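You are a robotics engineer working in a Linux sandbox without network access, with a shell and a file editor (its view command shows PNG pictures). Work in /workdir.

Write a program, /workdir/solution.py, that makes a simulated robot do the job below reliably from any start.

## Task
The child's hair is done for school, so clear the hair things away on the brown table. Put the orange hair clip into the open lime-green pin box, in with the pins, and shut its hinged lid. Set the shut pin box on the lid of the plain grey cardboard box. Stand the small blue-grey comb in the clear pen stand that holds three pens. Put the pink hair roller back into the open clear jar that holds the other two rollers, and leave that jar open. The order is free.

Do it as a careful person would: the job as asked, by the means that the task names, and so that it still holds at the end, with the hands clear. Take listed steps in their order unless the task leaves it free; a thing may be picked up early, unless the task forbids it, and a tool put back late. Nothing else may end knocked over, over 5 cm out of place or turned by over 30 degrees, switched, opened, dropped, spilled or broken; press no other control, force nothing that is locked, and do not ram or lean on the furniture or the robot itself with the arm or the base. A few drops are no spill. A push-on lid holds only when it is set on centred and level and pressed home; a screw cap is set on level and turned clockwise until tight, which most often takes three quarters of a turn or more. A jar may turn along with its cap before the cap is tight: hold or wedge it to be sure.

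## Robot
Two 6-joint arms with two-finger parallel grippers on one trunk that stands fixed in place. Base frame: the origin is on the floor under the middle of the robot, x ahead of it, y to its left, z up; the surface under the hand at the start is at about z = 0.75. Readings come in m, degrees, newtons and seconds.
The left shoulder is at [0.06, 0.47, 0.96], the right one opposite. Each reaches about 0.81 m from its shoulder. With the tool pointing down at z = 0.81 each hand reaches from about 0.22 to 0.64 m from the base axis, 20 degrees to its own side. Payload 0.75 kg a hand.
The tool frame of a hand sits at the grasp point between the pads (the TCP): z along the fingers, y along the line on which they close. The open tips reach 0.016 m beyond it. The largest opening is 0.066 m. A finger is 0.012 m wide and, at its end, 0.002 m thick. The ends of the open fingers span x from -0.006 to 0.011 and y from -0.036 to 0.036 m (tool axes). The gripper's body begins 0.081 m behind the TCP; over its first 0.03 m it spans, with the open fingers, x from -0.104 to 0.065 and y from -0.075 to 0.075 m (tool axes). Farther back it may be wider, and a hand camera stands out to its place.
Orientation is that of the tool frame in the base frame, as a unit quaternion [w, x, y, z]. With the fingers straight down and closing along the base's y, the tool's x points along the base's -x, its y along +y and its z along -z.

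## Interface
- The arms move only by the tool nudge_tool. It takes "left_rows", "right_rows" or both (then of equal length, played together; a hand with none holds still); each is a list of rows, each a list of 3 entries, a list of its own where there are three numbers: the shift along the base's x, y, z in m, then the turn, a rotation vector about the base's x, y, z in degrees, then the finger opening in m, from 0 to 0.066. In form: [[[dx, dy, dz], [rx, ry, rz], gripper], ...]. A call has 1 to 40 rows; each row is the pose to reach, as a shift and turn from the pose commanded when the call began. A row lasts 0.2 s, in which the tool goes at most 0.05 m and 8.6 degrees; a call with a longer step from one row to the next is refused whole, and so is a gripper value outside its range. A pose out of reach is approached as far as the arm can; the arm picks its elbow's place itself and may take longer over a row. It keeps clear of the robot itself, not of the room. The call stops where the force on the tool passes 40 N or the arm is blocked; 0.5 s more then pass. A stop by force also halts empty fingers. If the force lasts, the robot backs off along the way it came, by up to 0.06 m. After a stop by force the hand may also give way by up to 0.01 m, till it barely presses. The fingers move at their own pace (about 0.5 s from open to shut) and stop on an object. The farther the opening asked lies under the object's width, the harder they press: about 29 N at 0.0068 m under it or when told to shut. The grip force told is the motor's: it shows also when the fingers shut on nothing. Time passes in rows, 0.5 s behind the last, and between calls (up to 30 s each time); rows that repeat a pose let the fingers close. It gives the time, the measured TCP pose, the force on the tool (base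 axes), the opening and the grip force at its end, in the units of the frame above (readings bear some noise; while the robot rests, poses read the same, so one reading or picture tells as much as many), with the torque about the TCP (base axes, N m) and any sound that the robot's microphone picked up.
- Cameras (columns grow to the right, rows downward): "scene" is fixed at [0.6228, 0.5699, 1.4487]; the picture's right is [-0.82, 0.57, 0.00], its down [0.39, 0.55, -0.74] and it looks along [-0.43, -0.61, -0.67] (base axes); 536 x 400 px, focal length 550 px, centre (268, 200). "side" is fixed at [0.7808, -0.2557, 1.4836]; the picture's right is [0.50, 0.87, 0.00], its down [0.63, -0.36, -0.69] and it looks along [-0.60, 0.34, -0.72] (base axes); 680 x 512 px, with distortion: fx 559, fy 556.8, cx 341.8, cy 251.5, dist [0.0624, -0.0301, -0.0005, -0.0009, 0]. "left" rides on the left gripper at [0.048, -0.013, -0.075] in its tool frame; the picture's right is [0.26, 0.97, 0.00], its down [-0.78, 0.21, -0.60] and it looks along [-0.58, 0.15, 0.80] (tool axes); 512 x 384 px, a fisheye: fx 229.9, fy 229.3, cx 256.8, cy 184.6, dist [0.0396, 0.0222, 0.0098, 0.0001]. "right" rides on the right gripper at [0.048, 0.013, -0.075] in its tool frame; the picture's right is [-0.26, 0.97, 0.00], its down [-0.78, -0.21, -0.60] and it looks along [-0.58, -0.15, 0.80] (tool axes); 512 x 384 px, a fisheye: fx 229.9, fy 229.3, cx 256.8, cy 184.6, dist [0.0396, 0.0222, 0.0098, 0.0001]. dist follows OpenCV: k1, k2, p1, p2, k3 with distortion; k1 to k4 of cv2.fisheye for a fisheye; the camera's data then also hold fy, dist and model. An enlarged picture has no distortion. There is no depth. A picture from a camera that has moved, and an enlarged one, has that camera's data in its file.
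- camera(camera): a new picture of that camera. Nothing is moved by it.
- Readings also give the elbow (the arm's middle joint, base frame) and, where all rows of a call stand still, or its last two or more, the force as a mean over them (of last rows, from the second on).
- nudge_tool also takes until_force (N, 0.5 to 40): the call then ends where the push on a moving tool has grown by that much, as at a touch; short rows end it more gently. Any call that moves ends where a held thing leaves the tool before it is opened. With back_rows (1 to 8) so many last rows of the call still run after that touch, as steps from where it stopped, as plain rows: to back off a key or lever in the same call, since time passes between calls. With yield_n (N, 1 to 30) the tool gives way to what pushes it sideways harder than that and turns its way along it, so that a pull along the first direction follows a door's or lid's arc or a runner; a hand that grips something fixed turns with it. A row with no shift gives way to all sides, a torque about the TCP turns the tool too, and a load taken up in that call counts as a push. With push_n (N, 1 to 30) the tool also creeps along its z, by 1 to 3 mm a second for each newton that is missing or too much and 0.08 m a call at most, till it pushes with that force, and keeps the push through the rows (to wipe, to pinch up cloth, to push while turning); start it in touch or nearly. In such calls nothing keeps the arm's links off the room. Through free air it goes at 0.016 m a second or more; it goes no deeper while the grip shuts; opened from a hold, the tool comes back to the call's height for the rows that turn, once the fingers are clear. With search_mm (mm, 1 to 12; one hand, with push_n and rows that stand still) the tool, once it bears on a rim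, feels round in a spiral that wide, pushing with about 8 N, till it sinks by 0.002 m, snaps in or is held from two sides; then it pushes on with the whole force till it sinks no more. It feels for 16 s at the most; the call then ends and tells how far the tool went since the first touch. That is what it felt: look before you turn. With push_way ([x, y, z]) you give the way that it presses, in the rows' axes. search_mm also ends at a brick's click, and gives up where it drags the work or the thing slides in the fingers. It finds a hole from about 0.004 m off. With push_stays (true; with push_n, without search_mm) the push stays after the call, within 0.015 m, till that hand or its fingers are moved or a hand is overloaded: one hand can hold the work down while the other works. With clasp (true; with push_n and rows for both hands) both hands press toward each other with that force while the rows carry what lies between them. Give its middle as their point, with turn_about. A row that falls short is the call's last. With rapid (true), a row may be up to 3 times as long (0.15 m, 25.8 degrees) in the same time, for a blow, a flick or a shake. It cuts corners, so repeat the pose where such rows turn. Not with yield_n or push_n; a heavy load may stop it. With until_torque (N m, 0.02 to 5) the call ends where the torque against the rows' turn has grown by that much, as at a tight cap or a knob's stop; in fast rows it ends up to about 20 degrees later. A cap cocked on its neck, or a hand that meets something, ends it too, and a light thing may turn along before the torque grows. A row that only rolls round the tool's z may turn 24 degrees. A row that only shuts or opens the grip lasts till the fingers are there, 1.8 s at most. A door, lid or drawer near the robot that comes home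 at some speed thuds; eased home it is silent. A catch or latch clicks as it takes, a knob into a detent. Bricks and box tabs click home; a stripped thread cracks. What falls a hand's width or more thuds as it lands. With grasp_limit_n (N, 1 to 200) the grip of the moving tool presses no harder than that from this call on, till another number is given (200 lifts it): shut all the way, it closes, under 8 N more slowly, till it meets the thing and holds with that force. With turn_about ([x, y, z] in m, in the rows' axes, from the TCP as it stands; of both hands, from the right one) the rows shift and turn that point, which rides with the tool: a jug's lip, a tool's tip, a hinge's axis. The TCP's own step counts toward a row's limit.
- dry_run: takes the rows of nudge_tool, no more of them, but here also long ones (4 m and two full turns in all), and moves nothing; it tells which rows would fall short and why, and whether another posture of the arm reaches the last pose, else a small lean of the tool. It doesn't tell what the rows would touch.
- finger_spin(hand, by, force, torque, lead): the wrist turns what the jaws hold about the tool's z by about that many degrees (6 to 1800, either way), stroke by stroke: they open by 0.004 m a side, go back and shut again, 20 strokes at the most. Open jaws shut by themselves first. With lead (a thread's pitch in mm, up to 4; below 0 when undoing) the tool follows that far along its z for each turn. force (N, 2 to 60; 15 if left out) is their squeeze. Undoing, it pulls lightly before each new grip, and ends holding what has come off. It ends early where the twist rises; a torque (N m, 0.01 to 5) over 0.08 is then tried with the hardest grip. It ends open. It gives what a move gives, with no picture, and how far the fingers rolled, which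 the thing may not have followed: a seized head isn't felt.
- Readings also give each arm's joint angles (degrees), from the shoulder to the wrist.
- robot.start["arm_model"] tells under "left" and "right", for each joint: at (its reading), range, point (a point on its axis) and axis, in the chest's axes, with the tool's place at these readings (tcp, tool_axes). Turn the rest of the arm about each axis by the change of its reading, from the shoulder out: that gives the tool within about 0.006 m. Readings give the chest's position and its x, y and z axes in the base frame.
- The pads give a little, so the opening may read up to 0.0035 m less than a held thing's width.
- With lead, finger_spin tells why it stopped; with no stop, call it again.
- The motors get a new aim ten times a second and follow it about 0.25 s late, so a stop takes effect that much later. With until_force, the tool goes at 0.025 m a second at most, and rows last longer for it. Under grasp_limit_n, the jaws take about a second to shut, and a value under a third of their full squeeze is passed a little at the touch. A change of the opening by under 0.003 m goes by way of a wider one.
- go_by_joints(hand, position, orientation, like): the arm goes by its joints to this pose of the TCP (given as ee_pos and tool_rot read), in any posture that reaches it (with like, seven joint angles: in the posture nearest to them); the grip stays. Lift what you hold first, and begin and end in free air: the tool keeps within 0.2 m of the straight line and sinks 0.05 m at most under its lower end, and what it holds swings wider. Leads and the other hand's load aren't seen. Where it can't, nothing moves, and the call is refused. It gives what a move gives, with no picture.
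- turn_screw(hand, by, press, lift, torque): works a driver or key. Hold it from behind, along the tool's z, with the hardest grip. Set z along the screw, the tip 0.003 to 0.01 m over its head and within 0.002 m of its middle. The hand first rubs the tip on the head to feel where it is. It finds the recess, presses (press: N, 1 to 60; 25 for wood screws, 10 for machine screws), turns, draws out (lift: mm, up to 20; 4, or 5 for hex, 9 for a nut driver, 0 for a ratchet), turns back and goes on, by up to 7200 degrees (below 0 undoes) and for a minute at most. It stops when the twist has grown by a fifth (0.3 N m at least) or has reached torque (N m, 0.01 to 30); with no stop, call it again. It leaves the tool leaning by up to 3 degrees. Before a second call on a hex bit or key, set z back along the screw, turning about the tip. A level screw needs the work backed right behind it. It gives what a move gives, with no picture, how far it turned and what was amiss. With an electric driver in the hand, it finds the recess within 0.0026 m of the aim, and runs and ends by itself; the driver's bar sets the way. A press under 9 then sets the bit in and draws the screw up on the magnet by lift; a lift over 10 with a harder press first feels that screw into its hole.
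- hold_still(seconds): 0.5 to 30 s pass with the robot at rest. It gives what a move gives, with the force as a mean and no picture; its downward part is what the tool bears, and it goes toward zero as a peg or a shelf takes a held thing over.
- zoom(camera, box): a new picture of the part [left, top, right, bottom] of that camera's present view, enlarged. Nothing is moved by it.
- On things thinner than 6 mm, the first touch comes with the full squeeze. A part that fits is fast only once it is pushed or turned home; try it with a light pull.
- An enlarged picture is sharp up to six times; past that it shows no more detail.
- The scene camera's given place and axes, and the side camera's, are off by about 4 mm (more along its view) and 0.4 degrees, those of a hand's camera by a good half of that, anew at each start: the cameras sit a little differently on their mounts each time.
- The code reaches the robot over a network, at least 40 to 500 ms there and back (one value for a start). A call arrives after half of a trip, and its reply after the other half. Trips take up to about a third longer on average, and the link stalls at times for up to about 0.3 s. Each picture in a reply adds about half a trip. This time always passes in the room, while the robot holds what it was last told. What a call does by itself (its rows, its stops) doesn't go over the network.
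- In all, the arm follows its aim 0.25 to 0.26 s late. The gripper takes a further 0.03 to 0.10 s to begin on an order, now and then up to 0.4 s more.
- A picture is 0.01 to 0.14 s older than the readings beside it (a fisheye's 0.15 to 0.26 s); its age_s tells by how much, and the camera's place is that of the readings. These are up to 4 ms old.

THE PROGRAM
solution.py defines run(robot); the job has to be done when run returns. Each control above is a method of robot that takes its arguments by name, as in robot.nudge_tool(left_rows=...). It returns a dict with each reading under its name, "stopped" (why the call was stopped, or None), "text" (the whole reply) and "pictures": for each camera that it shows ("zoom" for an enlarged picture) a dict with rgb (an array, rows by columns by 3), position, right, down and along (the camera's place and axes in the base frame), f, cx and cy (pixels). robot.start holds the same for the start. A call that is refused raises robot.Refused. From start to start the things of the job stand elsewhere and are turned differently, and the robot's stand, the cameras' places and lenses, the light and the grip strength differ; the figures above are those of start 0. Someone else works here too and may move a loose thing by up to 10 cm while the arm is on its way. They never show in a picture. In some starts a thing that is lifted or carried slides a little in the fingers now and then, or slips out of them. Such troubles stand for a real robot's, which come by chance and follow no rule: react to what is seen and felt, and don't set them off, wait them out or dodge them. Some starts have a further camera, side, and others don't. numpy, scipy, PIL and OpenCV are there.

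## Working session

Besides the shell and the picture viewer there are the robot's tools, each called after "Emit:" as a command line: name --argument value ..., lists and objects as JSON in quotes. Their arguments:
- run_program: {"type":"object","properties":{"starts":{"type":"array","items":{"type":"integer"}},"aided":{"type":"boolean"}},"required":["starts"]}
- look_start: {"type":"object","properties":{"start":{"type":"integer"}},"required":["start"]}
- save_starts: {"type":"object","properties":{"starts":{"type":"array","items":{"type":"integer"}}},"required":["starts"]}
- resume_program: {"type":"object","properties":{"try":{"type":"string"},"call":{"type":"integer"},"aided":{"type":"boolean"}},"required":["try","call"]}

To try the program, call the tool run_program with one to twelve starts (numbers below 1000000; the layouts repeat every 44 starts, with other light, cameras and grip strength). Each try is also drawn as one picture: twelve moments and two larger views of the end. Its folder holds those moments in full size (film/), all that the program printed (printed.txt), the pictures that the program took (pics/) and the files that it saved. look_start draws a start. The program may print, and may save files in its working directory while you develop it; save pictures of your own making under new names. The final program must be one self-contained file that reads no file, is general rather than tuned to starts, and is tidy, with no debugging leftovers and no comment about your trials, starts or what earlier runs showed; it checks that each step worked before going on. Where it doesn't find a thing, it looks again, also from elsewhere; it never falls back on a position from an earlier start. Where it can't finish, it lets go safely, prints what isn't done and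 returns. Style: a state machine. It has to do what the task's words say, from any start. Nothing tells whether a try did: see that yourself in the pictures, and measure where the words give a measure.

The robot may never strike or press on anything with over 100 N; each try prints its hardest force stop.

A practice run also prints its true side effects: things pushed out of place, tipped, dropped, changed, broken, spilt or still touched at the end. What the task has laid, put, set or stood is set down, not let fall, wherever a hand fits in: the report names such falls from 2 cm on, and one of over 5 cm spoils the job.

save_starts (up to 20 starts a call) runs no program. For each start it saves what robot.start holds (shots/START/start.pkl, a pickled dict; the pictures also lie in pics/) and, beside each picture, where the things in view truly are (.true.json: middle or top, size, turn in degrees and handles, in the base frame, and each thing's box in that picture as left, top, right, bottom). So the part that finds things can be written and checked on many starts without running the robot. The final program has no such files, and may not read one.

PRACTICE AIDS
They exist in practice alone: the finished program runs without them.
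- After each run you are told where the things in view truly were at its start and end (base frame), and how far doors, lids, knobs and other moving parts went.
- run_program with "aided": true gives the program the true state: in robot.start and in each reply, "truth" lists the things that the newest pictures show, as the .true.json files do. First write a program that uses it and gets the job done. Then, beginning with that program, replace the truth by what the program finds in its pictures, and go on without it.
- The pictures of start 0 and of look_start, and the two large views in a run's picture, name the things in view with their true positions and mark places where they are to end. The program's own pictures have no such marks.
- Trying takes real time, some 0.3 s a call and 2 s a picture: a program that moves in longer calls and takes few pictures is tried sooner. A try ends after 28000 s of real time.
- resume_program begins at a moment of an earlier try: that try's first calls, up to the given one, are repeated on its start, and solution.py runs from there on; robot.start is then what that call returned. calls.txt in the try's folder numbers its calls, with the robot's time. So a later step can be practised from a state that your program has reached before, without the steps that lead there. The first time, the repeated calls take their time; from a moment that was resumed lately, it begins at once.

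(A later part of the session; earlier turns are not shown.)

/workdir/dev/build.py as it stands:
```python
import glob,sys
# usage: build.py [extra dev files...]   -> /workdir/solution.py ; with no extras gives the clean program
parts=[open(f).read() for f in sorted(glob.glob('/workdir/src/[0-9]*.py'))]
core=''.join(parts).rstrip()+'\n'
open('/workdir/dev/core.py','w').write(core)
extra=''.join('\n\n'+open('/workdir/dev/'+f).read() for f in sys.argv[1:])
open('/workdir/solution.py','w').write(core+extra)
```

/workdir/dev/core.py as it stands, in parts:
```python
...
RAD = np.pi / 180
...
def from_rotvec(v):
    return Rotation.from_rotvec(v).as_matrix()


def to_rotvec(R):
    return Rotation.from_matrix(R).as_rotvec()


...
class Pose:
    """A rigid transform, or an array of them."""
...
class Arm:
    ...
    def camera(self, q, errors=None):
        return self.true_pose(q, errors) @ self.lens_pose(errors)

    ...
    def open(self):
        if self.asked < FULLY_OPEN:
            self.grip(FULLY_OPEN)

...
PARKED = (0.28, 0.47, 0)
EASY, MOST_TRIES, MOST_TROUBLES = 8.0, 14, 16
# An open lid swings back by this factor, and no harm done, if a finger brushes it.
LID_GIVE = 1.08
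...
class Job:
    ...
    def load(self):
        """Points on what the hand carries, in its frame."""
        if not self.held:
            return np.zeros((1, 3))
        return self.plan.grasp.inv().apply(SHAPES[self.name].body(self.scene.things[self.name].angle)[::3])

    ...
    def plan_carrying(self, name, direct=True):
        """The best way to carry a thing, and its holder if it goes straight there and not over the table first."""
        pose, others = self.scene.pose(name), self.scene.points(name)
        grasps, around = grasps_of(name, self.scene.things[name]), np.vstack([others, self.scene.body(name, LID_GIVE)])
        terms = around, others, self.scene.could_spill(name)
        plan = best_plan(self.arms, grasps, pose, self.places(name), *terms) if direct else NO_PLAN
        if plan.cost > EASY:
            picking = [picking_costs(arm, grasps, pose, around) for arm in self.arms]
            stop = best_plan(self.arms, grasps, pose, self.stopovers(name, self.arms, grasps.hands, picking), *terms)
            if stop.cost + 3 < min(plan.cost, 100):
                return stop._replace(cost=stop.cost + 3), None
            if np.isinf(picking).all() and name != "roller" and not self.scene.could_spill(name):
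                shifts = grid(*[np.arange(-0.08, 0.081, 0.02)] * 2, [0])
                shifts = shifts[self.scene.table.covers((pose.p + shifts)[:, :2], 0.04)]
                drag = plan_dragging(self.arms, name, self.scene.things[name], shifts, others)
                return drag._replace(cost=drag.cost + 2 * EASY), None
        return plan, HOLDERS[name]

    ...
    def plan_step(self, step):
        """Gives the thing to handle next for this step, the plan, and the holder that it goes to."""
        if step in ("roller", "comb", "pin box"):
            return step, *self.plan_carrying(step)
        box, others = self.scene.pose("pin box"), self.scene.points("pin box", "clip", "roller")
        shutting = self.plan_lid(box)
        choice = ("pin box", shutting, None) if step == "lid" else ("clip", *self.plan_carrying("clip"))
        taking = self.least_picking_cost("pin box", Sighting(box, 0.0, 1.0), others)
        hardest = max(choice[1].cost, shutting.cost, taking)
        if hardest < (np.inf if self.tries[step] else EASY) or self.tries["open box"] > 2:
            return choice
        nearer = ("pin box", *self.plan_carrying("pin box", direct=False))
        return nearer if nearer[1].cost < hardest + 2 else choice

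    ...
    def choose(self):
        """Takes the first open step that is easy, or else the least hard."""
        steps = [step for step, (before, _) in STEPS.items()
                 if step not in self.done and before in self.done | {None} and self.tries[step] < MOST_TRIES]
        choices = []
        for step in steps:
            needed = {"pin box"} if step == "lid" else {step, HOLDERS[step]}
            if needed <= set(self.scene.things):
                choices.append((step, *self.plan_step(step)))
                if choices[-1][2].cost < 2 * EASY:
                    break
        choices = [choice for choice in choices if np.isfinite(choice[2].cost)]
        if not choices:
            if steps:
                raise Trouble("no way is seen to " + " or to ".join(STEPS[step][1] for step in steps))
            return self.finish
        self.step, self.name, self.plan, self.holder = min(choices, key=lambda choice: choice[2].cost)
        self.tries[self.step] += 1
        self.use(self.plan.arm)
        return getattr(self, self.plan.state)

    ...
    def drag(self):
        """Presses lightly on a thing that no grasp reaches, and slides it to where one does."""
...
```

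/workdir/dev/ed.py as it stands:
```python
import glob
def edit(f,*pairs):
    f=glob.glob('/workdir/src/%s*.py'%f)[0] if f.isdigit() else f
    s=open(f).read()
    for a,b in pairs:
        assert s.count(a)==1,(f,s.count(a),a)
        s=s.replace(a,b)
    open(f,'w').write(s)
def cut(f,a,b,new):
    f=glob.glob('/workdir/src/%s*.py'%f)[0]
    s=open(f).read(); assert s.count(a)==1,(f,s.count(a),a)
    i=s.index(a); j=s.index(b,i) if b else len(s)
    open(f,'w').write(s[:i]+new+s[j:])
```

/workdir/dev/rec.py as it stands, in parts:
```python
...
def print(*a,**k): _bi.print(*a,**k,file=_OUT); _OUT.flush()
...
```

```bash
cd /workdir/dev; rm -rf ../src_051; cp -r ../src ../src_051; cat > /tmp/e.py <<'EOF'
from ed import *
edit('80',
('''EASY, MOST_TRIES, MOST_TROUBLES = 8.0, 14, 16
''','''EASY, HARD, MOST_TRIES, MOST_TROUBLES = 8.0, 16.0, 14, 16
'''),
('''        """Gives the thing to handle next for this step, the plan, and the holder that it goes to."""
''','''        """Gives the thing to handle next for this step, the plan and its holder; the open box is moved only in need."""
'''),
('''        if hardest < (np.inf if self.tries[step] else EASY) or self.tries["open box"] > 2:
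''','''        bearable = np.inf if self.tries["open box"] else EASY if self.tries[step] > 2 else HARD
        if hardest < bearable or self.tries["open box"] > 2:
'''),
('''                if choices[-1][2].cost < 2 * EASY:''','''                if choices[-1][2].cost < HARD:'''),
('''drag._replace(cost=drag.cost + 2 * EASY)''','''drag._replace(cost=drag.cost + HARD)'''),
)
EOF
PYTHONPATH=. python3 /tmp/e.py; python3 build.py x_trace.py rec.py; awk 'length>120' ../src/*.py
```

```text
(no output)
```

Emit:
run_program --starts '[193,200,209,210,211,214]' --aided true

```text
start 193: the program ran to its end; ended at 598 s after 326 calls; force stops 0; side effects: none; picture: runs/058_start193/film.png
truly, at the start (base frame, m): orange hair clip middle [0.442, -0.1, 0.751], turned -122.0 degrees; pin box middle [0.558, 0.03, 0.76], turned -61.0 degrees; pin box lid middle [0.592, 0.049, 0.799], turned to 101.1 degrees (shut 0.0, open 115.0); gift box lid middle [0.566, 0.198, 0.811], turned -45.0 degrees; fine comb middle [0.248, 0.107, 0.751], turned -45.0 degrees; pen stand middle [0.346, 0.247, 0.788], turned -45.0 degrees; hair roller middle [0.489, -0.051, 0.78], turned -106.0 degrees; roller jar middle [0.424, 0.141, 0.794], turned -45.0 degrees; orange hair clip jaw middle [0.441, -0.102, 0.758], turned to -0.0 degrees (shut 0.0, open 26.0); hair roller middle [0.409, 0.146, 0.784], turned -100.0 degrees; pen middle [0.337, 0.247, 0.812], turned -42.0 degrees; pen middle [0.36, 0.224, 0.811], turned -46.0 degrees; hair roller middle [0.435, 0.152, 0.784], turned -100.0 degrees; pen middle [0.345, 0.263, 0.808], turned -44.0 degrees; hair pin middle [0.545, 0.023, 0.755], turned -66.0 degrees; hair pin middle [0.557, 0.03, 0.755], turned -61.0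 degrees
truly, at the end (base frame, m): orange hair clip middle [0.568, 0.197, 0.82], turned 0.0 degrees; pin box middle [0.568, 0.199, 0.823], turned -44.0 degrees; pin box lid middle [0.568, 0.198, 0.837], turned to -0.0 degrees (shut 0.0, open 115.0); gift box lid middle [0.566, 0.198, 0.811], turned -45.0 degrees; fine comb middle [0.343, 0.229, 0.801], turned -44.0 degrees; pen stand middle [0.346, 0.247, 0.788], turned -45.0 degrees; hair roller middle [0.426, 0.127, 0.784], turned -128.0 degrees; roller jar middle [0.422, 0.142, 0.794], turned -44.0 degrees; folded notice middle [0.269, 0.472, 0.765], its own corners [[0.234, 0.388, 0.75], [0.26, 0.39, 0.807], [0.244, 0.549, 0.807], [0.218, 0.547, 0.75]], 53% lying open; phone middle [0.384, 0.458, 0.754], turned -174.0 degrees; pen middle [0.345, 0.263, 0.808], turned -44.0 degrees; pen middle [0.338, 0.247, 0.813], turned -40.0 degrees; charging plug middle [0.409, 0.331, 0.753], turned -174.0 degrees; pen middle [0.361, 0.225, 0.812], turned -46.0 degrees; radio tuning knob middle [0.627, 0.478, 0.777], turned to 0.0 degrees (shut 0.0, open 270.0); hair roller middle [0.408, 0.146, 0.784], turned -100.0 degrees
truly, parts that move: pin box lid turns from 0 (shut) to 115 (open) degrees: 101.1 at the start, -0 to 101.1 on the way, -0 at the end; orange hair clip jaw turns from 0 (shut) to 26 (open) degrees: -0 at the start, -0 to -0 on the way, -0 at the end; radio tuning knob turns from 0 (shut) to 270 (open) degrees: 0 at the start, 0 to 0 on the way, 0 at the end

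start 200: the program ran to its end; ended at 1174 s after 522 calls; force stops 0; side effects: orange clip on the floor; picture: runs/058_start200/film.png
truly, at the start (base frame, m): orange hair clip middle [0.656, -0.175, 0.751], turned -142.0 degrees; pin box middle [0.606, -0.109, 0.76], turned 168.0 degrees; pin box lid middle [0.597, -0.148, 0.799], turned to 101.1 degrees (shut 0.0, open 115.0); gift box lid middle [0.636, 0.127, 0.811], turned -45.0 degrees; fine comb middle [0.319, 0.036, 0.751], turned -45.0 degrees; pen stand middle [0.417, 0.177, 0.788], turned -45.0 degrees; hair roller middle [0.449, -0.148, 0.78], turned 110.0 degrees; roller jar middle [0.495, 0.071, 0.794], turned -45.0 degrees; pen middle [0.408, 0.176, 0.812], turned -42.0 degrees; pen middle [0.431, 0.153, 0.811], turned -46.0 degrees; pen middle [0.416, 0.192, 0.808], turned -44.0 degrees; hair roller middle [0.48, 0.075, 0.784], turned -100.0 degrees; hair roller middle [0.506, 0.081, 0.784], turned -100.0 degrees; charging plug middle [0.48, 0.261, 0.753], turned -174.0 degrees; folded notice middle [0.339, 0.401, 0.765], its own corners [[0.305, 0.317, 0.75], [0.331, 0.32, 0.807], [0.314, 0.479, 0.807], [0.288, 0.476, 0.75]], 53% lying open; gift box middle [0.636, 0.127, 0.779], turned -45.0 degrees
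truly, at the end (base frame, m): orange hair clip middle [0.119, -0.188, 0.001], turned -164.0 degrees; pin box middle [0.607, -0.11, 0.76], turned 168.0 degrees; pin box lid middle [0.598, -0.149, 0.799], turned to 101.9 degrees (shut 0.0, open 115.0); gift box lid middle [0.636, 0.127, 0.811], turned -45.0 degrees; fine comb middle [0.415, 0.159, 0.808], turned -44.0 degrees; pen stand middle [0.417, 0.177, 0.788], turned -45.0 degrees; hair roller middle [0.498, 0.056, 0.784], turned 110.0 degrees; roller jar middle [0.495, 0.07, 0.794], turned -47.0 degrees; folded notice middle [0.339, 0.401, 0.765], its own corners [[0.305, 0.317, 0.75], [0.331, 0.32, 0.807], [0.314, 0.479, 0.807], [0.288, 0.476, 0.75]], 53% lying open; phone middle [0.455, 0.388, 0.754], turned -174.0 degrees; pen middle [0.416, 0.192, 0.808], turned -44.0 degrees; pen middle [0.408, 0.176, 0.813], turned -41.0 degrees; charging plug middle [0.48, 0.261, 0.753], turned -174.0 degrees; pen middle [0.431, 0.153, 0.812], turned -46.0 degrees; right wardrobe door middle [0.035, 0.846, 1.019], turned to 0.0 degrees (shut 0.0, open 88.0)
truly, parts that move: pin box lid turns from 0 (shut) to 115 (open) degrees: 101.1 at the start, 101.1 to 101.9 on the way, 101.9 at the end; orange hair clip jaw turns from 0 (shut) to 26 (open) degrees: -0 at the start, -0 to -0 on the way, -0 at the end; right wardrobe door turns from 0 (shut) to 88 (open) degrees: 0 at the start, 0 to 0 on the way, 0 at the end

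start 209: the program ran to its end; ended at 683 s after 358 calls; force stops 0; side effects: none; picture: runs/058_start209/film.png
truly, at the start (base frame, m): orange hair clip middle [0.532, -0.16, 0.751], turned -175.0 degrees; pin box middle [0.568, -0.073, 0.76], turned 149.0 degrees; pin box lid middle [0.548, -0.107, 0.799], turned to 101.1 degrees (shut 0.0, open 115.0); gift box lid middle [0.566, 0.127, 0.811], turned -45.0 degrees; fine comb middle [0.248, 0.036, 0.751], turned -45.0 degrees; pen stand middle [0.346, 0.177, 0.788], turned -45.0 degrees; hair roller middle [0.457, -0.124, 0.78], turned -41.0 degrees; roller jar middle [0.424, 0.071, 0.794], turned -45.0 degrees; pen middle [0.36, 0.153, 0.811], turned -46.0 degrees; pen middle [0.337, 0.176, 0.812], turned -42.0 degrees; pen middle [0.345, 0.192, 0.808], turned -44.0 degrees; hair roller middle [0.409, 0.075, 0.784], turned -100.0 degrees; hair roller middle [0.435, 0.081, 0.784], turned -100.0 degrees; charging plug middle [0.409, 0.261, 0.753], turned -174.0 degrees; orange hair clip jaw middle [0.529, -0.16, 0.758], turned to -0.0 degrees (shut 0.0, open 26.0); gift box middle [0.566, 0.127, 0.779], turned -45.0 degrees
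truly, at the end (base frame, m): orange hair clip middle [0.564, 0.129, 0.82], turned -106.0 degrees; pin box middle [0.567, 0.125, 0.823], turned -60.0 degrees; pin box lid middle [0.567, 0.125, 0.837], turned to -0.0 degrees (shut 0.0, open 115.0); gift box lid middle [0.566, 0.127, 0.811], turned -45.0 degrees; fine comb middle [0.339, 0.162, 0.801], turned -45.0 degrees; pen stand middle [0.346, 0.177, 0.788], turned -45.0 degrees; hair roller middle [0.428, 0.057, 0.784], turned -41.0 degrees; roller jar middle [0.424, 0.071, 0.794], turned -45.0 degrees; folded notice middle [0.269, 0.401, 0.765], its own corners [[0.234, 0.317, 0.75], [0.26, 0.32, 0.807], [0.244, 0.479, 0.807], [0.218, 0.476, 0.75]], 53% lying open; phone middle [0.384, 0.388, 0.754], turned -174.0 degrees; pen middle [0.345, 0.192, 0.808], turned -44.0 degrees; charging plug middle [0.409, 0.261, 0.753], turned -174.0 degrees; pen middle [0.338, 0.177, 0.813], turned -41.0 degrees; pen middle [0.36, 0.153, 0.811], turned -48.0 degrees; radio tuning knob middle [0.627, 0.407, 0.777], turned to 0.0 degrees (shut 0.0, open 270.0); trinket box lid middle [0.692, 0.5, 0.904], turned to -0.0 degrees (shut 0.0, open 105.0)
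truly, parts that move: pin box lid turns from 0 (shut) to 115 (open) degrees: 101.1 at the start, 0 to 104.3 on the way, -0 at the end; orange hair clip jaw turns from 0 (shut) to 26 (open) degrees: -0 at the start, -0 to -0 on the way, -0 at the end; radio tuning knob turns from 0 (shut) to 270 (open) degrees: 0 at the start, 0 to 0 on the way, 0 at the end; trinket box lid turns from 0 (shut) to 105 (open) degrees: -0 at the start, -0 to -0 on the way, -0 at the end; card wallet flap turns from 0 (shut) to 170 (open) degrees: -0 at the start, -0 to -0 on the way, -0 at the end

start 210: the program ran to its end; ended at 578 s after 272 calls; force stops 0; side effects: none; picture: runs/058_start210/film.png
truly, at the start (base frame, m): orange hair clip middle [0.592, -0.275, 0.751], turned 160.0 degrees; pin box middle [0.487, -0.017, 0.76], turned 152.0 degrees; pin box lid middle [0.468, -0.052, 0.799], turned to 101.1 degrees (shut 0.0, open 115.0); gift box lid middle [0.566, 0.127, 0.811], turned -45.0 degrees; fine comb middle [0.248, 0.036, 0.751], turned -45.0 degrees; pen stand middle [0.346, 0.177, 0.788], turned -45.0 degrees; hair roller middle [0.434, -0.088, 0.78], turned 100.0 degrees; roller jar middle [0.424, 0.071, 0.794], turned -45.0 degrees; pen middle [0.337, 0.176, 0.812], turned -42.0 degrees; pen middle [0.36, 0.153, 0.811], turned -46.0 degrees; pen middle [0.345, 0.192, 0.808], turned -44.0 degrees; hair roller middle [0.409, 0.075, 0.784], turned -100.0 degrees; hair roller middle [0.435, 0.081, 0.784], turned -100.0 degrees; charging plug middle [0.409, 0.261, 0.753], turned -174.0 degrees; hair pin middle [0.481, -0.029, 0.755], turned 157.0 degrees; gift box middle [0.566, 0.127, 0.779], turned -45.0 degrees
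truly, at the end (base frame, m): orange hair clip middle [0.571, 0.119, 0.82], turned -170.0 degrees; pin box middle [0.57, 0.124, 0.823], turned 165.0 degrees; pin box lid middle [0.57, 0.125, 0.837], turned to -0.0 degrees (shut 0.0, open 115.0); gift box lid middle [0.566, 0.127, 0.811], turned -45.0 degrees; fine comb middle [0.34, 0.162, 0.801], turned -44.0 degrees; pen stand middle [0.346, 0.177, 0.788], turned -45.0 degrees; hair roller middle [0.429, 0.058, 0.784], turned 99.0 degrees; roller jar middle [0.425, 0.071, 0.794], turned -45.0 degrees; folded notice middle [0.269, 0.401, 0.765], its own corners [[0.234, 0.317, 0.75], [0.26, 0.32, 0.807], [0.244, 0.479, 0.807], [0.218, 0.476, 0.75]], 53% lying open; phone middle [0.384, 0.388, 0.754], turned -174.0 degrees; pen middle [0.345, 0.192, 0.808], turned -44.0 degrees; charging plug middle [0.409, 0.261, 0.753], turned -174.0 degrees; pen middle [0.338, 0.177, 0.813], turned -41.0 degrees; pen middle [0.361, 0.153, 0.812], turned -46.0 degrees; radio tuning knob middle [0.627, 0.407, 0.777], turned to 0.0 degrees (shut 0.0, open 270.0); trinket box lid middle [0.692, 0.5, 0.904], turned to -0.0 degrees (shut 0.0, open 105.0)
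truly, parts that move: pin box lid turns from 0 (shut) to 115 (open) degrees: 101.1 at the start, -0 to 101.1 on the way, -0 at the end; trinket box lid turns from 0 (shut) to 105 (open) degrees: -0 at the start, -0 to -0 on the way, -0 at the end; radio tuning knob turns from 0 (shut) to 270 (open) degrees: 0 at the start, 0 to 0 on the way, 0 at the end; orange hair clip jaw turns from 0 (shut) to 26 (open) degrees: -0 at the start, -0 to -0 on the way, -0 at the end; card wallet flap turns from 0 (shut) to 170 (open) degrees: -0 at the start, -0 to -0 on the way, -0 at the end

start 211: the program ran to its end; ended at 587 s after 319 calls; force stops 0; side effects: none; picture: runs/058_start211/film.png
truly, at the start (base frame, m): orange hair clip middle [0.665, -0.156, 0.751], turned 157.0 degrees; pin box middle [0.495, -0.003, 0.76], turned -75.0 degrees; pin box lid middle [0.533, 0.008, 0.799], turned to 101.1 degrees (shut 0.0, open 115.0); gift box lid middle [0.566, 0.198, 0.811], turned -45.0 degrees; fine comb middle [0.248, 0.107, 0.751], turned -45.0 degrees; pen stand middle [0.346, 0.247, 0.788], turned -45.0 degrees; hair roller middle [0.358, -0.006, 0.78], turned -61.0 degrees; roller jar middle [0.424, 0.141, 0.794], turned -45.0 degrees; pen middle [0.337, 0.247, 0.812], turned -42.0 degrees; pen middle [0.36, 0.224, 0.811], turned -46.0 degrees; pen middle [0.345, 0.263, 0.808], turned -44.0 degrees; hair roller middle [0.409, 0.146, 0.784], turned -100.0 degrees; hair roller middle [0.435, 0.152, 0.784], turned -100.0 degrees; charging plug middle [0.409, 0.331, 0.753], turned -174.0 degrees; gift box middle [0.566, 0.198, 0.779], turned -45.0 degrees; folded notice middle [0.269, 0.472, 0.765], its own corners [[0.234, 0.388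, 0.75], [0.26, 0.39, 0.807], [0.244, 0.549, 0.807], [0.218, 0.547, 0.75]], 53% lying open
truly, at the end (base frame, m): orange hair clip middle [0.565, 0.2, 0.82], turned -112.0 degrees; pin box middle [0.569, 0.197, 0.823], turned -44.0 degrees; pin box lid middle [0.568, 0.196, 0.837], turned to -0.0 degrees (shut 0.0, open 115.0); gift box lid middle [0.567, 0.197, 0.811], turned -45.0 degrees; fine comb middle [0.34, 0.232, 0.801], turned 135.0 degrees; pen stand middle [0.346, 0.247, 0.788], turned -45.0 degrees; hair roller middle [0.429, 0.13, 0.784], turned -61.0 degrees; roller jar middle [0.426, 0.141, 0.794], turned -45.0 degrees; folded notice middle [0.269, 0.472, 0.765], its own corners [[0.234, 0.388, 0.75], [0.26, 0.39, 0.807], [0.244, 0.549, 0.807], [0.218, 0.547, 0.75]], 53% lying open; phone middle [0.384, 0.458, 0.754], turned -174.0 degrees; pen middle [0.345, 0.263, 0.808], turned -44.0 degrees; pen middle [0.338, 0.247, 0.813], turned -41.0 degrees; charging plug middle [0.409, 0.331, 0.753], turned -174.0 degrees; pen middle [0.36, 0.223, 0.811], turned -42.0 degrees; radio tuning knob middle [0.627, 0.478, 0.777], turned to 0.0 degrees (shut 0.0, open 270.0); hair roller middle [0.41, 0.145, 0.784], turned -99.0 degrees
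truly, parts that move: pin box lid turns from 0 (shut) to 115 (open) degrees: 101.1 at the start, 0 to 101.1 on the way, -0 at the end; radio tuning knob turns from 0 (shut) to 270 (open) degrees: 0 at the start, 0 to 0 on the way, 0 at the end; orange hair clip jaw turns from 0 (shut) to 26 (open) degrees: -0 at the start, -0 to -0 on the way, -0 at the end

start 214: the program ran to its end; ended at 513 s after 267 calls; force stops 0; side effects: none; picture: runs/058_start214/film.png
truly, at the start (base frame, m): orange hair clip middle [0.521, -0.022, 0.751], turned 138.0 degrees; pin box middle [0.515, -0.131, 0.76], turned 111.0 degrees; pin box lid middle [0.478, -0.145, 0.799], turned to 101.1 degrees (shut 0.0, open 115.0); gift box lid middle [0.601, 0.163, 0.811], turned -45.0 degrees; fine comb middle [0.284, 0.071, 0.751], turned -45.0 degrees; pen stand middle [0.382, 0.212, 0.788], turned -45.0 degrees; hair roller middle [0.375, 0.0, 0.78], turned 121.0 degrees; roller jar middle [0.46, 0.106, 0.794], turned -45.0 degrees; pen middle [0.373, 0.211, 0.812], turned -42.0 degrees; pen middle [0.396, 0.188, 0.811], turned -46.0 degrees; pen middle [0.381, 0.228, 0.808], turned -44.0 degrees; hair roller middle [0.445, 0.11, 0.784], turned -100.0 degrees; hair roller middle [0.471, 0.117, 0.784], turned -100.0 degrees; charging plug middle [0.445, 0.296, 0.753], turned -174.0 degrees; hair pin middle [0.503, -0.136, 0.755], turned 116.0 degrees; orange hair clip jaw middle [0.519, -0.02, 0.758], turned to -0.0 degrees (shut 0.0, open 26.0)
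truly, at the end (base frame, m): orange hair clip middle [0.603, 0.16, 0.82], turned 91.0 degrees; pin box middle [0.605, 0.162, 0.823], turned 137.0 degrees; pin box lid middle [0.605, 0.162, 0.837], turned to -0.0 degrees (shut 0.0, open 115.0); gift box lid middle [0.601, 0.163, 0.811], turned -45.0 degrees; fine comb middle [0.375, 0.197, 0.801], turned -44.0 degrees; pen stand middle [0.382, 0.212, 0.788], turned -45.0 degrees; hair roller middle [0.464, 0.094, 0.784], turned 136.0 degrees; roller jar middle [0.46, 0.106, 0.794], turned -45.0 degrees; folded notice middle [0.304, 0.436, 0.765], its own corners [[0.27, 0.352, 0.75], [0.295, 0.355, 0.807], [0.279, 0.514, 0.807], [0.253, 0.511, 0.75]], 53% lying open; phone middle [0.419, 0.423, 0.754], turned -174.0 degrees; pen middle [0.381, 0.228, 0.808], turned -44.0 degrees; pen middle [0.373, 0.212, 0.813], turned -41.0 degrees; charging plug middle [0.445, 0.296, 0.753], turned -174.0 degrees; pen middle [0.396, 0.188, 0.811], turned -45.0 degrees; radio tuning knob middle [0.662, 0.443, 0.777], turned to 0.0 degrees (shut 0.0, open 270.0)
truly, parts that move: pin box lid turns from 0 (shut) to 115 (open) degrees: 101.1 at the start, 0 to 102.8 on the way, -0 at the end; orange hair clip jaw turns from 0 (shut) to 26 (open) degrees: -0 at the start, -0 to -0 on the way, -0 at the end; radio tuning knob turns from 0 (shut) to 270 (open) degrees: 0 at the start, 0 to 0 on the way, 0 at the end
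```

```bash
cd /workdir/dev; python3 rep.py 58 | cut -c1-170 | head -90; sed -n '/plan clip/,/== survey/p' ../runs/058_start200/out.txt | head -40 | cut -c1-200
```

```text
##### 058_start193
  roller>jar l7.2 | comb>stand l3.7
      hold #82 SLID 28.1 q 0.36 0.53 0.45 [-0.5 -0.2 1.8] 3.0°
      Trouble: the comb can't be lined up with its place
      Trouble: the comb can't be lined up with its place
  comb>stand r3.9
      >> #146-147 fine comb [ 8. -3. 0.] yaw -180.0 -180.0 tilt 90
      >> #147-148 fine comb [ 52. -22. 0.] yaw -180.0 -178.0 tilt 90
      follow comb #149 [ 61.1 -24.5] 2.3° q0.52
  comb>stand r4.1 | clip> r7.4 | clip>pin l3.8
      hold #256 SLID 11.2 q 0.47 0.65 0.63 [ 1.3 0.3 -2.6] 0.7°
  pin box>lid l9.7
      >> #280-281 orange hair clip [-4. -4. 0.] yaw -16.0 -12.0 tilt 0
      >> #280-281 pin box [-5. -4. 0.] yaw -61.0 -56.0 tilt 0
      follow pin box #290 [-4.1 -6.2] 5.0° q0.42 lid -1.0
  pin box>grey l5.3
      lowered #316 err [ 2.7 -0.7 0.3] 1.1°
      real 475 s, cpu 78 s, calls 327 looks 11F 77F
##### 058_start200
  roller> r8.5 | roller>jar l5.4
      SLID jam #89-93 rose 3.2 short 0.2
  comb>stand l3.0 | clip>pin r10.4
      lowered #151 err [3.5 0.4 1.2] 0.8°
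      !! stopped 158 stopped in row 28 (right hand): the held thing left the tool; the commanded e52
      ~~ 158 heard thud
      Trouble: the right arm stopped: stopped in row 28 (right hand): the held thing left the tool; the commanded pose is now the measured one
      follow clip #179 LOST [0. 0.] 0.0° q0.45
      stowed clip False
      pin box (606,-112) 168° q0.52 | grey box (635,124) 45° q0.46 | jar (495,67) 0° q0.43 | stand (417,174) 45° q0.44
      Trouble: no way is seen to put the clip into the pin box
      stowed clip False
      pin box (606,-112) 168° q0.52 | grey box (636,124) 45° q0.46 | jar (494,68) 0° q0.40 | stand (417,174) 45° q0.38
      Trouble: no way is seen to put the clip into the pin box
      stowed clip False
      pin box (606,-112) 168° q0.51 | grey box (636,124) 45° q0.46 | jar (495,67) 0° q0.42 | stand (417,174) 45° q0.44
      Trouble: no way is seen to put the clip into the pin box
      stowed clip False
      pin box (606,-112) 168° q0.51 | grey box (636,124) 45° q0.46 | jar (494,67) 0° q0.40 | stand (417,174) 45° q0.39
      Trouble: no way is seen to put the clip into the pin box
      stowed clip False
      pin box (606,-112) 168° q0.51 | grey box (636,124) 45° q0.46 | jar (495,67) 0° q0.42 | stand (417,174) 45° q0.44
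      Trouble: no way is seen to put the clip into the pin box
      stowed clip False
      pin box (605,-112) 168° q0.52 | grey box (636,125) 45° q0.46 | jar (494,68) 0° q0.39 | stand (417,174) 45° q0.38
      Trouble: no way is seen to put the clip into the pin box
      stowed clip False
      pin box (606,-112) 168° q0.52 | grey box (636,125) 45° q0.46 | jar (495,67) 0° q0.43 | stand (417,174) 45° q0.44
      Trouble: no way is seen to put the clip into the pin box
      stowed clip False
      pin box (605,-112) 168° q0.52 | grey box (636,124) 45° q0.46 | jar (494,68) 0° q0.40 | stand (417,174) 45° q0.38
      Trouble: no way is seen to put the clip into the pin box
      stowed clip False
      pin box (606,-112) 168° q0.52 | grey box (636,124) 45° q0.46 | jar (495,67) 0° q0.42 | stand (417,174) 45° q0.44
      Trouble: no way is seen to put the clip into the pin box
      stowed clip False
      pin box (606,-112) 168° q0.52 | grey box (636,125) 45° q0.46 | jar (495,67) 0° q0.40 | stand (418,174) 45° q0.38
      Trouble: no way is seen to put the clip into the pin box
      stowed clip False
      pin box (606,-112) 168° q0.52 | grey box (636,124) 45° q0.46 | jar (495,68) 0° q0.42 | stand (417,174) 45° q0.44
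      Trouble: no way is seen to put the clip into the pin box
      stowed clip False
      pin box (605,-112) 168° q0.52 | grey box (636,124) 45° q0.46 | jar (494,68) 0° q0.40 | stand (417,174) 45° q0.39
      Trouble: no way is seen to put the clip into the pin box
      stowed clip False
      pin box (606,-112) 167° q0.52 | grey box (636,124) 45° q0.46 | jar (495,68) 0° q0.41 | stand (417,174) 45° q0.45
      Trouble: no way is seen to put the clip into the pin box
      stowed clip False
      pin box (606,-112) 168° q0.52 | grey box (636,125) 45° q0.46 | jar (495,67) 0° q0.40 | stand (417,174) 45° q0.39
      Trouble: no way is seen to put the clip into the pin box
      stowed clip False
      pin box (605,-112) 168° q0.51 | grey box (636,125) 45° q0.46 | jar (495,67) 0° q0.42 | stand (417,174) 45° q0.44
      Trouble: no way is seen to put the clip into the pin box
      Not done: put the clip into the pin box
      Not done: shut the pin box
      Not done: set the pin box on the grey box
      real 856 s, cpu 171 s, calls 523 looks 11F 115F 155 171F 195F 219F 243F 267F 291F 315F 339F 363F 387F 411F 435F 459F 483F 507F
##### 058_start209
  roller> r8.5 | roller>jar l5.6 | comb>stand l3.0 | clip> r15.6
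      >> #143-144 orange hair clip [-69. -6. 0.] yaw -175.0 -175.0 tilt 0
      follow clip #146 [-69.9 -6.7] 0.5° q0.51
  clip> r15.4 | clip>pin l12.2 | pin box> r8.1 | clip>pin r2.9
      hold #283 SLID 11.3 q 0.40 0.51 0.54 [ 1.4 -0.6 -1.9] 2.2°
  pin box>lid r1.0 | pin box>grey l4.7
      real 539 s, cpu 91 s, calls 359 looks 202F 283F 285F
##### 058_start210
  roller> r8.6 | roller>jar l5.2 | comb>stand l3.0 | clip> r12.8 | clip>pin l8.5 | pin box>lid r0.4
      follow pin box #227 [1.4 3.8] -0.0° q0.44 lid -0.5
  pin box>grey l8.5
      real 439 s, cpu 71 s, calls 273 looks 103 111F 113 155F 176 236F 246 248F
##### 058_start211
  plan clip clip -> pin box right 10.4 (655,-178,7) tilt 46 az 51 cam dn => (604,-110,21) tilt 45 az -15 cam dn
== pick clip call 137
  jump #140 [ 0.6 -0.2  4.9] [-0.1 -0.3 -0.1] m0.86 elbow 83
  follow clip #140  [-0.7 -0.6] -1.9° q0.65 
  jump #144 [-2.   0.1 -3.5] [-0.1  0.4 -0. ] m0.73 elbow 71
  follow clip #144  [-0.3  0.8] 0.5° q0.58 
  touch #151 True z 8.3 F 16.3
  lowered #151 err [3.5 0.4 1.2] 0.8°
   >> #152-153 orange hair clip [ 2. -3.  0.] yaw -142.0 -142.0 tilt 0
  grip #154 10.8 z 9.0 17.4 
  look 155 True 0.49
== deliver clip call 156
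  hold #157  10.8 q 0.54 0.58 0.43 [-0.9 -0.2  1.6] -1.1°
  placing pin box (606,-111,22) tilt 46 az -17 cam dn rel [ 0.  0. 14.] 0.0s
   !! stopped 158 stopped in row 28 (right hand): the held thing left the tool; the commanded e52
   ~~ 158 heard thud
Trouble: the right arm stopped: stopped in row 28 (right hand): the held thing left the tool; the commanded pose is now the measured one
== recover clip call 158
== survey clip call 160
```

```bash
cd /workdir/dev; cat > /tmp/p.py <<'EOF'
import pickle,numpy as np
np.set_printoptions(precision=3,suppress=True,linewidth=200)
L=[l for l in pickle.load(open('/workdir/runs/058_start200/log.pkl','rb')) if l[0]!='note']
for i in (155,156,157,158):
    l=L[i]; print(i,l[0],[k for k in l[1]],len(l))
    r=l[2]
    print(' ',r['right_ee_pos'],r.get('right_joint angles'),r['right_opening'],r.get('heard'),[(t['name'],t['centre']) for t in r.get('truth') or [] if 'clip' in t['name']])
rows=L[157][1].get('right_rows') or L[158][1]['right_rows']
for k,r in enumerate(rows): print(k+1,np.array(r[0]),np.array(r[1]).round(0))
EOF
python3 /tmp/p.py; python3 rep.py 058_start211 058_start214 | cut -c1-170
```

```text
155 camera ['camera'] 3
##### 058_start211
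  roller>jar l5.3 | comb>stand l4.4
      !! stopped 77 stopped in row 6 (left hand): the held thing left the tool; the commanded p e111
      Trouble: the left arm stopped: stopped in row 6 (left hand): the held thing left the tool; the commanded pose is now the measured one
      pin box (492,-5) -74° q0.46 | grey box (563,196) 45° q0.47 | jar (423,139) 0° q0.45 | stand (344,245) 46° q0.43 | comb (249,104) 45° q0.48 | clip (663
  comb>stand l4.2
      Trouble: the comb can't be lined up with its place
      Trouble: the comb can't be lined up with its place
  comb>stand l4.7 | clip>pin r8.7
      hold #247 SLID 10.8 q 0.45 0.60 0.58 [ 2.9 -0.4 -1.6] -1.2°
  pin box>lid l9.9
      follow pin box #280 [-3. -2.9] 1.5° q0.42 lid -0.6
  pin box>grey l5.0
      lowered #308 err [ 3.3 -0.9 -0.3] 0.9°
      real 491 s, cpu 90 s, calls 320 looks 11F 65 76 90F 176 180 189 191 297
##### 058_start214
  roller>jar l5.2 | comb>stand l2.8 | clip> r10.1
      lowered #115 err [ 3.6 2.1 -0.5] 1.3°
  clip>pin r4.1 | pin box>lid r0.5 | pin box> r8.5
      lowered #206 err [-3. -1.8 -3.2] 0.9°
  pin box>grey l4.6
      real 386 s, cpu 51 s, calls 268 looks 11F 77 156F 158F 209Traceback (most recent call last):
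  File "/tmp/p.py", line 7, in <module>
    print(' ',r['right_ee_pos'],r.get('right_joint angles'),r['right_opening'],r.get('heard'),[(t['name'],t['centre']) for t in r.get('truth') or [] if 'clip' in t['name']])
              ~^^^^^^^^^^^^^^^^
KeyError: 'right_ee_pos'
```

View /workdir/runs/058_start200/film.png

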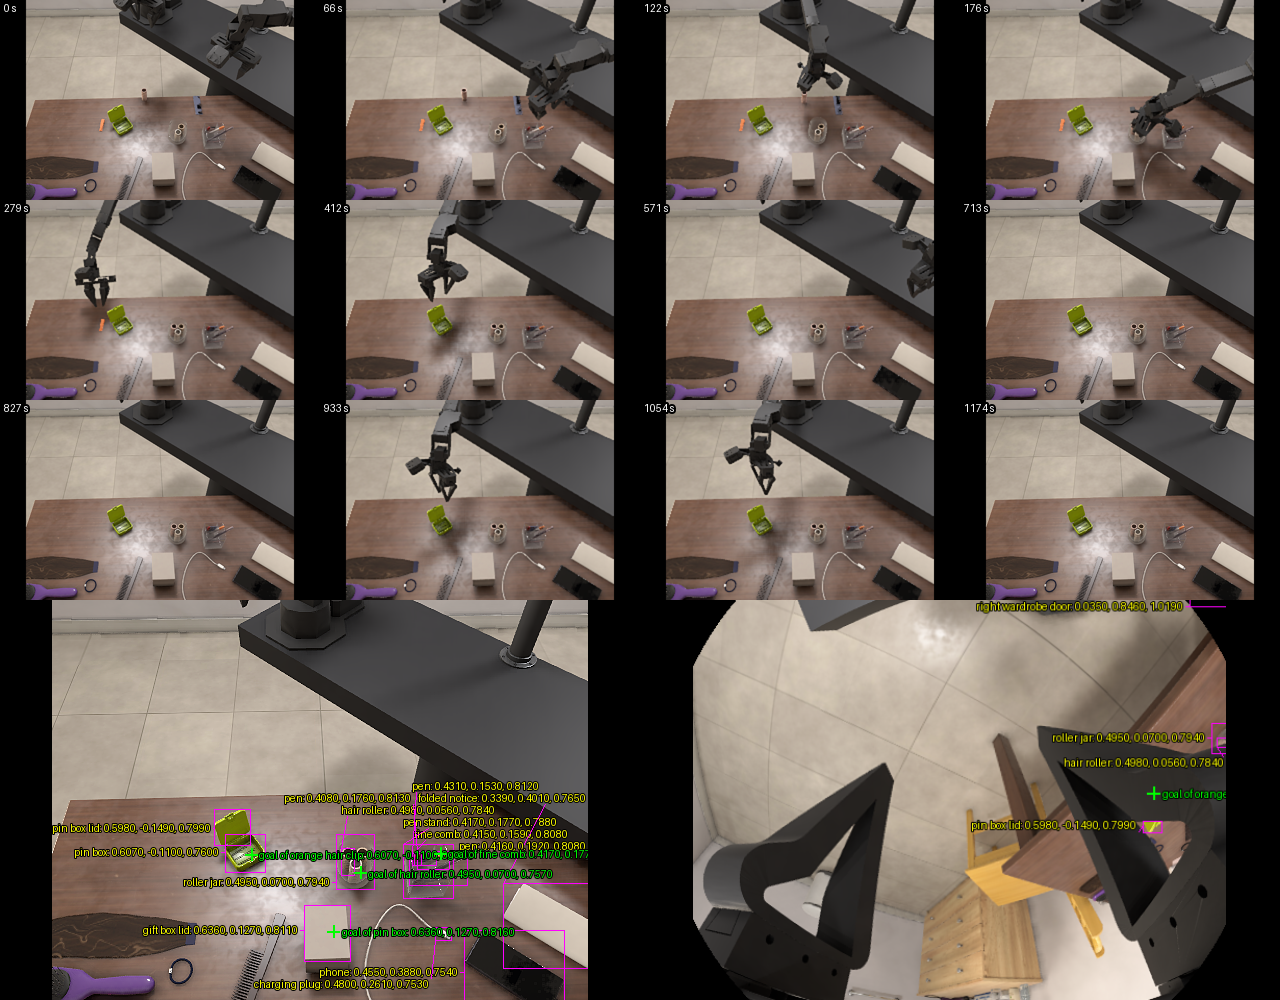

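```bash
cd /workdir/dev; cat > /tmp/p.py <<'EOF'
import pickle,numpy as np
np.set_printoptions(precision=3,suppress=True,linewidth=200)
L=[l for l in pickle.load(open('/workdir/runs/058_start200/log.pkl','rb')) if l[0]!='note']
for i in (156,157,158,159):
    l=L[i]; r=l[2]
    if l[0]!='nudge_tool': continue
    print(i,r['right_ee_pos'],r.get('right_joint angles'),r['right_opening'],r.get('heard'),[(t['name'],t['centre']) for t in r.get('truth') or [] if 'clip' in t['name']])
    if len(l[1]['right_rows'])>20:
        for k,r in enumerate(l[1]['right_rows']): print('  ',k+1,np.array(r[0]),np.array(r[1]).round(0))
EOF
python3 /tmp/p.py; grep -n "class TableMap" -A42 ../src/20_view.py | head -80
```

```text
156 [0.6575, -0.1823, 0.802] [19.6, 52.7, 0.0, 69.0, 56.6, 25.2, -59.3] 0.0108 None [('orange hair clip', [0.66, -0.176, 0.78]), ('orange hair clip jaw', [0.658, -0.178, 0.787])]
158 [0.6006, -0.119, 0.9102] [40.4, 47.3, 0.0, 51.7, -29.3, 57.8, 51.5] 0.0 thud [('orange hair clip', [0.101, -0.225, 0.031])]
   1 [-0.    -0.001  0.014] [ 0. -0. -0.]
   2 [-0.001 -0.001  0.028] [ 0. -0. -0.]
   3 [0.002 0.    0.047] [ 0. -1. -0.]
   4 [ 0.001 -0.     0.061] [ 0. -1. -0.]
   5 [ 0.    -0.     0.075] [ 0. -1. -0.]
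   6 [-0.    -0.001  0.089] [ 0. -1. -0.]
   7 [-0.001 -0.001  0.103] [ 0. -1. -0.]
   8 [-0.002 -0.001  0.117] [ 0. -1. -0.]
   9 [-0.003 -0.002  0.13 ] [ 0. -1. -0.]
   10 [-0.003 -0.002  0.144] [ 0. -1. -0.]
   11 [-0.003 -0.002  0.144] [ 0. -1. -0.]
   12 [-0.01   0.007  0.108] [-2.  4. -1.]
   13 [-0.016  0.014  0.102] [-3.  6. -2.]
   14 [-0.023  0.021  0.097] [-4.  8. -3.]
   15 [-0.028  0.027  0.091] [-6. 10. -5.]
   16 [-0.034  0.032  0.087] [-7. 11. -7.]
   17 [-0.038  0.036  0.083] [-9. 12. -9.]
   18 [-0.042  0.04   0.08 ] [-10.  13. -12.]
   19 [-0.046  0.043  0.078] [-12.  14. -14.]
   20 [-0.049  0.046  0.076] [-13.  14. -17.]
   21 [-0.052  0.049  0.076] [-14.  14. -20.]
   22 [-0.054  0.052  0.076] [-15.  14. -23.]
   23 [-0.056  0.054  0.077] [-16.  13. -27.]
   24 [-0.058  0.057  0.08 ] [-16.  12. -30.]
   25 [-0.059  0.06   0.083] [-16.  10. -34.]
   26 [-0.061  0.062  0.087] [-16.   8. -38.]
   27 [-0.062  0.065  0.093] [-15.   6. -41.]
   28 [-0.063  0.069  0.099] [-14.   4. -45.]
   29 [-0.065  0.073  0.107] [-13.   1. -48.]
   30 [-0.066  0.077  0.116] [-11.  -1. -52.]
   31 [-0.066  0.077  0.116] [-11.  -1. -52.]
   32 [-0.064  0.079  0.104] [-10.  -2. -52.]
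   33 [-0.064  0.078  0.086] [-11.  -1. -52.]
   34 [-0.064  0.078  0.072] [-11.  -1. -52.]
   35 [-0.064  0.078  0.058] [-11.  -1. -52.]
   36 [-0.064  0.079  0.044] [-11.  -1. -52.]
159 [0.6, -0.119, 0.9082] [40.3, 47.3, 0.0, 52.0, -29.0, 57.5, 51.0] 0.0 None [('orange hair clip', [0.119, -0.188, 0.001])]
92:class TableMap:
93-    """A top view of the table's wood grain; matching a picture to it tells where its camera truly is."""
94-
95-    ORIGIN = np.array([0.1, -0.55])
96-    SHAPE = (850, 1200)
97-    CELL = 0.001
98-
99-    def __init__(self):
100-        self.total = np.zeros(self.SHAPE, np.float32)
101-        self.weight = np.zeros(self.SHAPE, np.float32)
102-        self.grain = np.zeros(self.SHAPE, np.float32)
103-        self.top = np.zeros(self.SHAPE, np.uint8)
104-        self.random = np.random.default_rng(0)
105-
106-    def _window(self, view):
107-        height = view.pose.p[2] - TABLE
108-        middle = view.pose.p[:2] + view.pose.R[:2, 2] * height
109-        reach = min(0.1 + 1.2 * height, 0.3 + 0.15 * height)
110-        low, high = (np.clip((middle + s * reach - self.ORIGIN) / self.CELL, lo, np.array(self.SHAPE) - 60 + lo)
111-                     .astype(int) // 2 * 2 for s, lo in ((-1, 0), (1, 60)))
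112-        return slice(low[0], high[0]), slice(low[1], high[1])
113-
114-    @staticmethod
115-    def _texture(view):
116-        bare = cv2.erode(view.bare().astype(np.uint8), np.ones((3, 3), np.uint8), borderValue=0)
117-        grey = np.log(view.rgb.astype(np.float32) @ np.float32([0.4, 0.45, 0.15]) + 5)
118-        return np.dstack([grey, bare.astype(np.float32)])
119-
120-    def _cells(self, window):
121-        xs, ys = (self.ORIGIN[i] + self.CELL * np.arange(window[i].start, window[i].stop) for i in (0, 1))
122-        return grid(xs, ys, [TABLE]).reshape(len(xs), len(ys), 3)
123-
124-    def _flatten(self, view, texture, window):
125-        """The picture's grain on the map's cells: band-passed, of even contrast, with its weight."""
126-        points = self._cells(window)
127-        grey, bare = view.sample(texture, points).transpose(2, 0, 1)
128-        footprint = ((points - view.pose.p) ** 2).sum(-1) / (view.pose.p[2] - TABLE) / view.f[0]
129-        mask = ((bare > 0.99) & (footprint < 0.004)).astype(np.float32)
130-        wide = blur(mask, 5)
131-        grain = blur(grey * mask, 1) / (blur(mask, 1) + 1e-4) - blur(grey * mask, 5) / (wide + 1e-4)
132-        mask *= wide > 0.5
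133-        contrast = np.sqrt(blur(grain * grain * mask, 7.5) / (blur(mask, 7.5) + 1e-4) + 0.008 ** 2)
134-        weight = (mask / (1 + (footprint / 0.0018) ** 2)).astype(np.float32)
```

```bash
cd /workdir/dev; cat > x_res.py <<'EOF'

def run(robot):
    import pickle
    L=[l for l in pickle.load(open('/workdir/runs/058_start200/log.pkl','rb')) if l[0]!='note']
    rows=L[158][1]['right_rows']
    P=[Pose(r[0],from_rotvec(np.array(r[1])*RAD)) for r in rows]
    base=Pose(); a=0
    def show(r):
        T=r['truth']
        print(np.array(r['right_ee_pos'])*1e3,r['right_grip_force'],r['right_opening'],[(np.array(t['centre'])*1e3,t.get('tilt')) for t in T if 'clip' in t['name']],r['stopped'],r.get('heard'))
        return r['stopped']
    for b in CUTS:
        part=[[(p.p-base.p).tolist(),(to_rotvec(p.R@base.R.T)/RAD).tolist(),0.0] for p in P[a:b]]
        if show(robot.nudge_tool(right_rows=part)): break
        base=P[b-1]; a=b
        if b in (10,22,24,26,28): robot.camera(camera='right')
CUTS=[10,16,20,22,23,24,25,26,27,28,29,30,32]
EOF
python3 build.py x_trace.py x_res.py rec.py
```

```text
(no output)
```

Emit:
resume_program --try "058_start200" --call 157 --aided true

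```text
start 200: the program ran to its end; ended at 306 s after 10 calls; force stops 0; side effects: none; picture: runs/059_start200/film.png
truly, at the start (base frame, m): orange hair clip middle [0.656, -0.175, 0.751], turned -142.0 degrees; pin box middle [0.606, -0.109, 0.76], turned 168.0 degrees; pin box lid middle [0.597, -0.148, 0.799], turned to 101.1 degrees (shut 0.0, open 115.0); gift box lid middle [0.636, 0.127, 0.811], turned -45.0 degrees; fine comb middle [0.319, 0.036, 0.751], turned -45.0 degrees; pen stand middle [0.417, 0.177, 0.788], turned -45.0 degrees; hair roller middle [0.449, -0.148, 0.78], turned 110.0 degrees; roller jar middle [0.495, 0.071, 0.794], turned -45.0 degrees; pen middle [0.408, 0.176, 0.812], turned -42.0 degrees; pen middle [0.431, 0.153, 0.811], turned -46.0 degrees; pen middle [0.416, 0.192, 0.808], turned -44.0 degrees; hair roller middle [0.48, 0.075, 0.784], turned -100.0 degrees; hair roller middle [0.506, 0.081, 0.784], turned -100.0 degrees; charging plug middle [0.48, 0.261, 0.753], turned -174.0 degrees; folded notice middle [0.339, 0.401, 0.765], its own corners [[0.305, 0.317, 0.75], [0.331, 0.32, 0.807], [0.314, 0.479, 0.807], [0.288, 0.476, 0.75]], 53% lying open; gift box middle [0.636, 0.127, 0.779], turned -45.0 degrees
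truly, at the end (base frame, m): orange hair clip middle [0.554, -0.224, 0.751], turned 134.0 degrees; pin box middle [0.606, -0.107, 0.76], turned 167.0 degrees; pin box lid middle [0.597, -0.146, 0.799], turned to 101.7 degrees (shut 0.0, open 115.0); gift box lid middle [0.636, 0.127, 0.811], turned -45.0 degrees; fine comb middle [0.415, 0.159, 0.808], turned -44.0 degrees; pen stand middle [0.417, 0.177, 0.788], turned -45.0 degrees; hair roller middle [0.498, 0.056, 0.784], turned 110.0 degrees; roller jar middle [0.495, 0.07, 0.794], turned -47.0 degrees; hair pin middle [0.603, -0.12, 0.755], turned 173.0 degrees; hair pin middle [0.606, -0.106, 0.755], turned 168.0 degrees; hair pin middle [0.61, -0.092, 0.755], turned 163.0 degrees; orange hair clip jaw middle [0.552, -0.222, 0.758], turned to -0.0 degrees (shut 0.0, open 26.0); hair roller middle [0.506, 0.081, 0.784], turned -101.0 degrees; hair roller middle [0.48, 0.075, 0.784], turned -100.0 degrees; folded notice middle [0.339, 0.401, 0.765], its own corners [[0.305, 0.317, 0.75], [0.331, 0.32, 0.807], [0.314, 0.479, 0.807], [0.288, 0.476, 0.75]], 53% lying open; gift box middle [0.636, 0.127, 0.779], turned -45.0 degrees
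truly, parts that move: pin box lid turns from 0 (shut) to 115 (open) degrees: 101.1 at the start, 101.1 to 101.7 on the way, 101.7 at the end; orange hair clip jaw turns from 0 (shut) to 26 (open) degrees: -0 at the start, -0 to -0 on the way, -0 at the end; right wardrobe door turns from 0 (shut) to 88 (open) degrees: 0 at the start, 0 to 0 on the way, 0 at the end
```

```bash
cd /workdir; grep -v ">>" runs/059_start200/out.txt | cut -c1-250; ls runs/059_start200/pics; ls runs/058_start200/pics | sed -n 1,400p | tr '\n' ' ' | cut -c1-1500
```

```text
[ 658.3 -181.9  941.9] 18.7 0.0109 [(array([ 661., -176.,  919.]), 0), (array([ 659., -178.,  926.]), None)] None None
[ 626.6 -150.7  913.6] 17.8 0.0109 [(array([ 626., -150.,  891.]), 12), (array([ 625., -150.,  898.]), None)] None None
[ 610.1 -135.4  903.3] 18.0 0.0109 [(array([ 609., -137.,  880.]), 19), (array([ 608., -137.,  888.]), None)] None None
[ 605.5 -129.9  903.3] 17.7 0.0109 [(array([ 605., -133.,  880.]), 20), (array([ 604., -132.,  887.]), None)] None None
[ 603.8 -127.5  904. ] 17.7 0.0109 [(array([ 603., -131.,  881.]), 20), (array([ 603., -130.,  888.]), None)] None None
[ 602.6 -125.3  905.7] 17.2 0.0109 [(array([ 603., -130.,  883.]), 20), (array([ 602., -129.,  890.]), None)] None None
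   !! stopped 10 stopped in row 1 (right hand): the held thing left the tool; the commanded  e53
[ 601.4 -121.8  909.1] 25.8 0.0002 [(array([ 554., -224.,  751.]), 0), (array([ 552., -222.,  758.]), None)] stopped in row 1 (right hand): the held thing left the tool; the commanded pose is now the measured one None
real 9 s, cpu 1 s, calls 11
188_right.json
188_right.png
190_right.json
190_right.png
194_right.json
194_right.png
197_right.json
197_right.png
000_left.json 000_left.png 000_right.json 000_right.png 000_scene.json 000_scene.png 000_side.json 000_side.png 004_scene.json 004_scene.png 006_right.json 006_right.png 009_right.json 009_right.png 011_right.json 011_right.png 014_right.json 014_right.png 018_left.json 018_left.png 020_left.json 020_left.png 023_left.json 023_left.png 026_left.json 026_left.png 029_left.json 029_left.png 033_left.json 033_left.png 039_right.json 039_right.png 043_right.json 043_right.png 052_right.json 052_right.png 054_right.json 054_right.png 058_right.json 058_right.png 073_right.json 073_right.png 077_right.json 077_right.png 082_left.json 082_left.png 087_left.json 087_left.png 094_left.json 094_left.png 096_left.json 096_left.png 099_left.json 099_left.png 120_left.json 120_left.png 124_left.json 124_left.png 127_left.json 127_left.png 132_left.json 132_left.png 140_left.json 140_left.png 142_left.json 142_left.png 146_left.json 146_left.png 160_left.json 160_left.png 164_left.json 164_left.png 168_right.json 168_right.png 173_right.json 173_right.png 184_right.json 184_right.png 187_right.json 187_right.png 192_scene.json 192_scene.png 195_right.json 195_right.png 197_right.json 197_right.png 199_right.json 199_right.png 202_right.json 202_right.png 204_left.json 204_left.png 206_left.json 206_left.png 208_left.json 208_left.png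 211_left.json 211_left.png 213_right.json 213_right.png 216_right.json 216_right.png 220_scene.json 220_scene.png 222_right.json 222_right.png 224_right.json 
```

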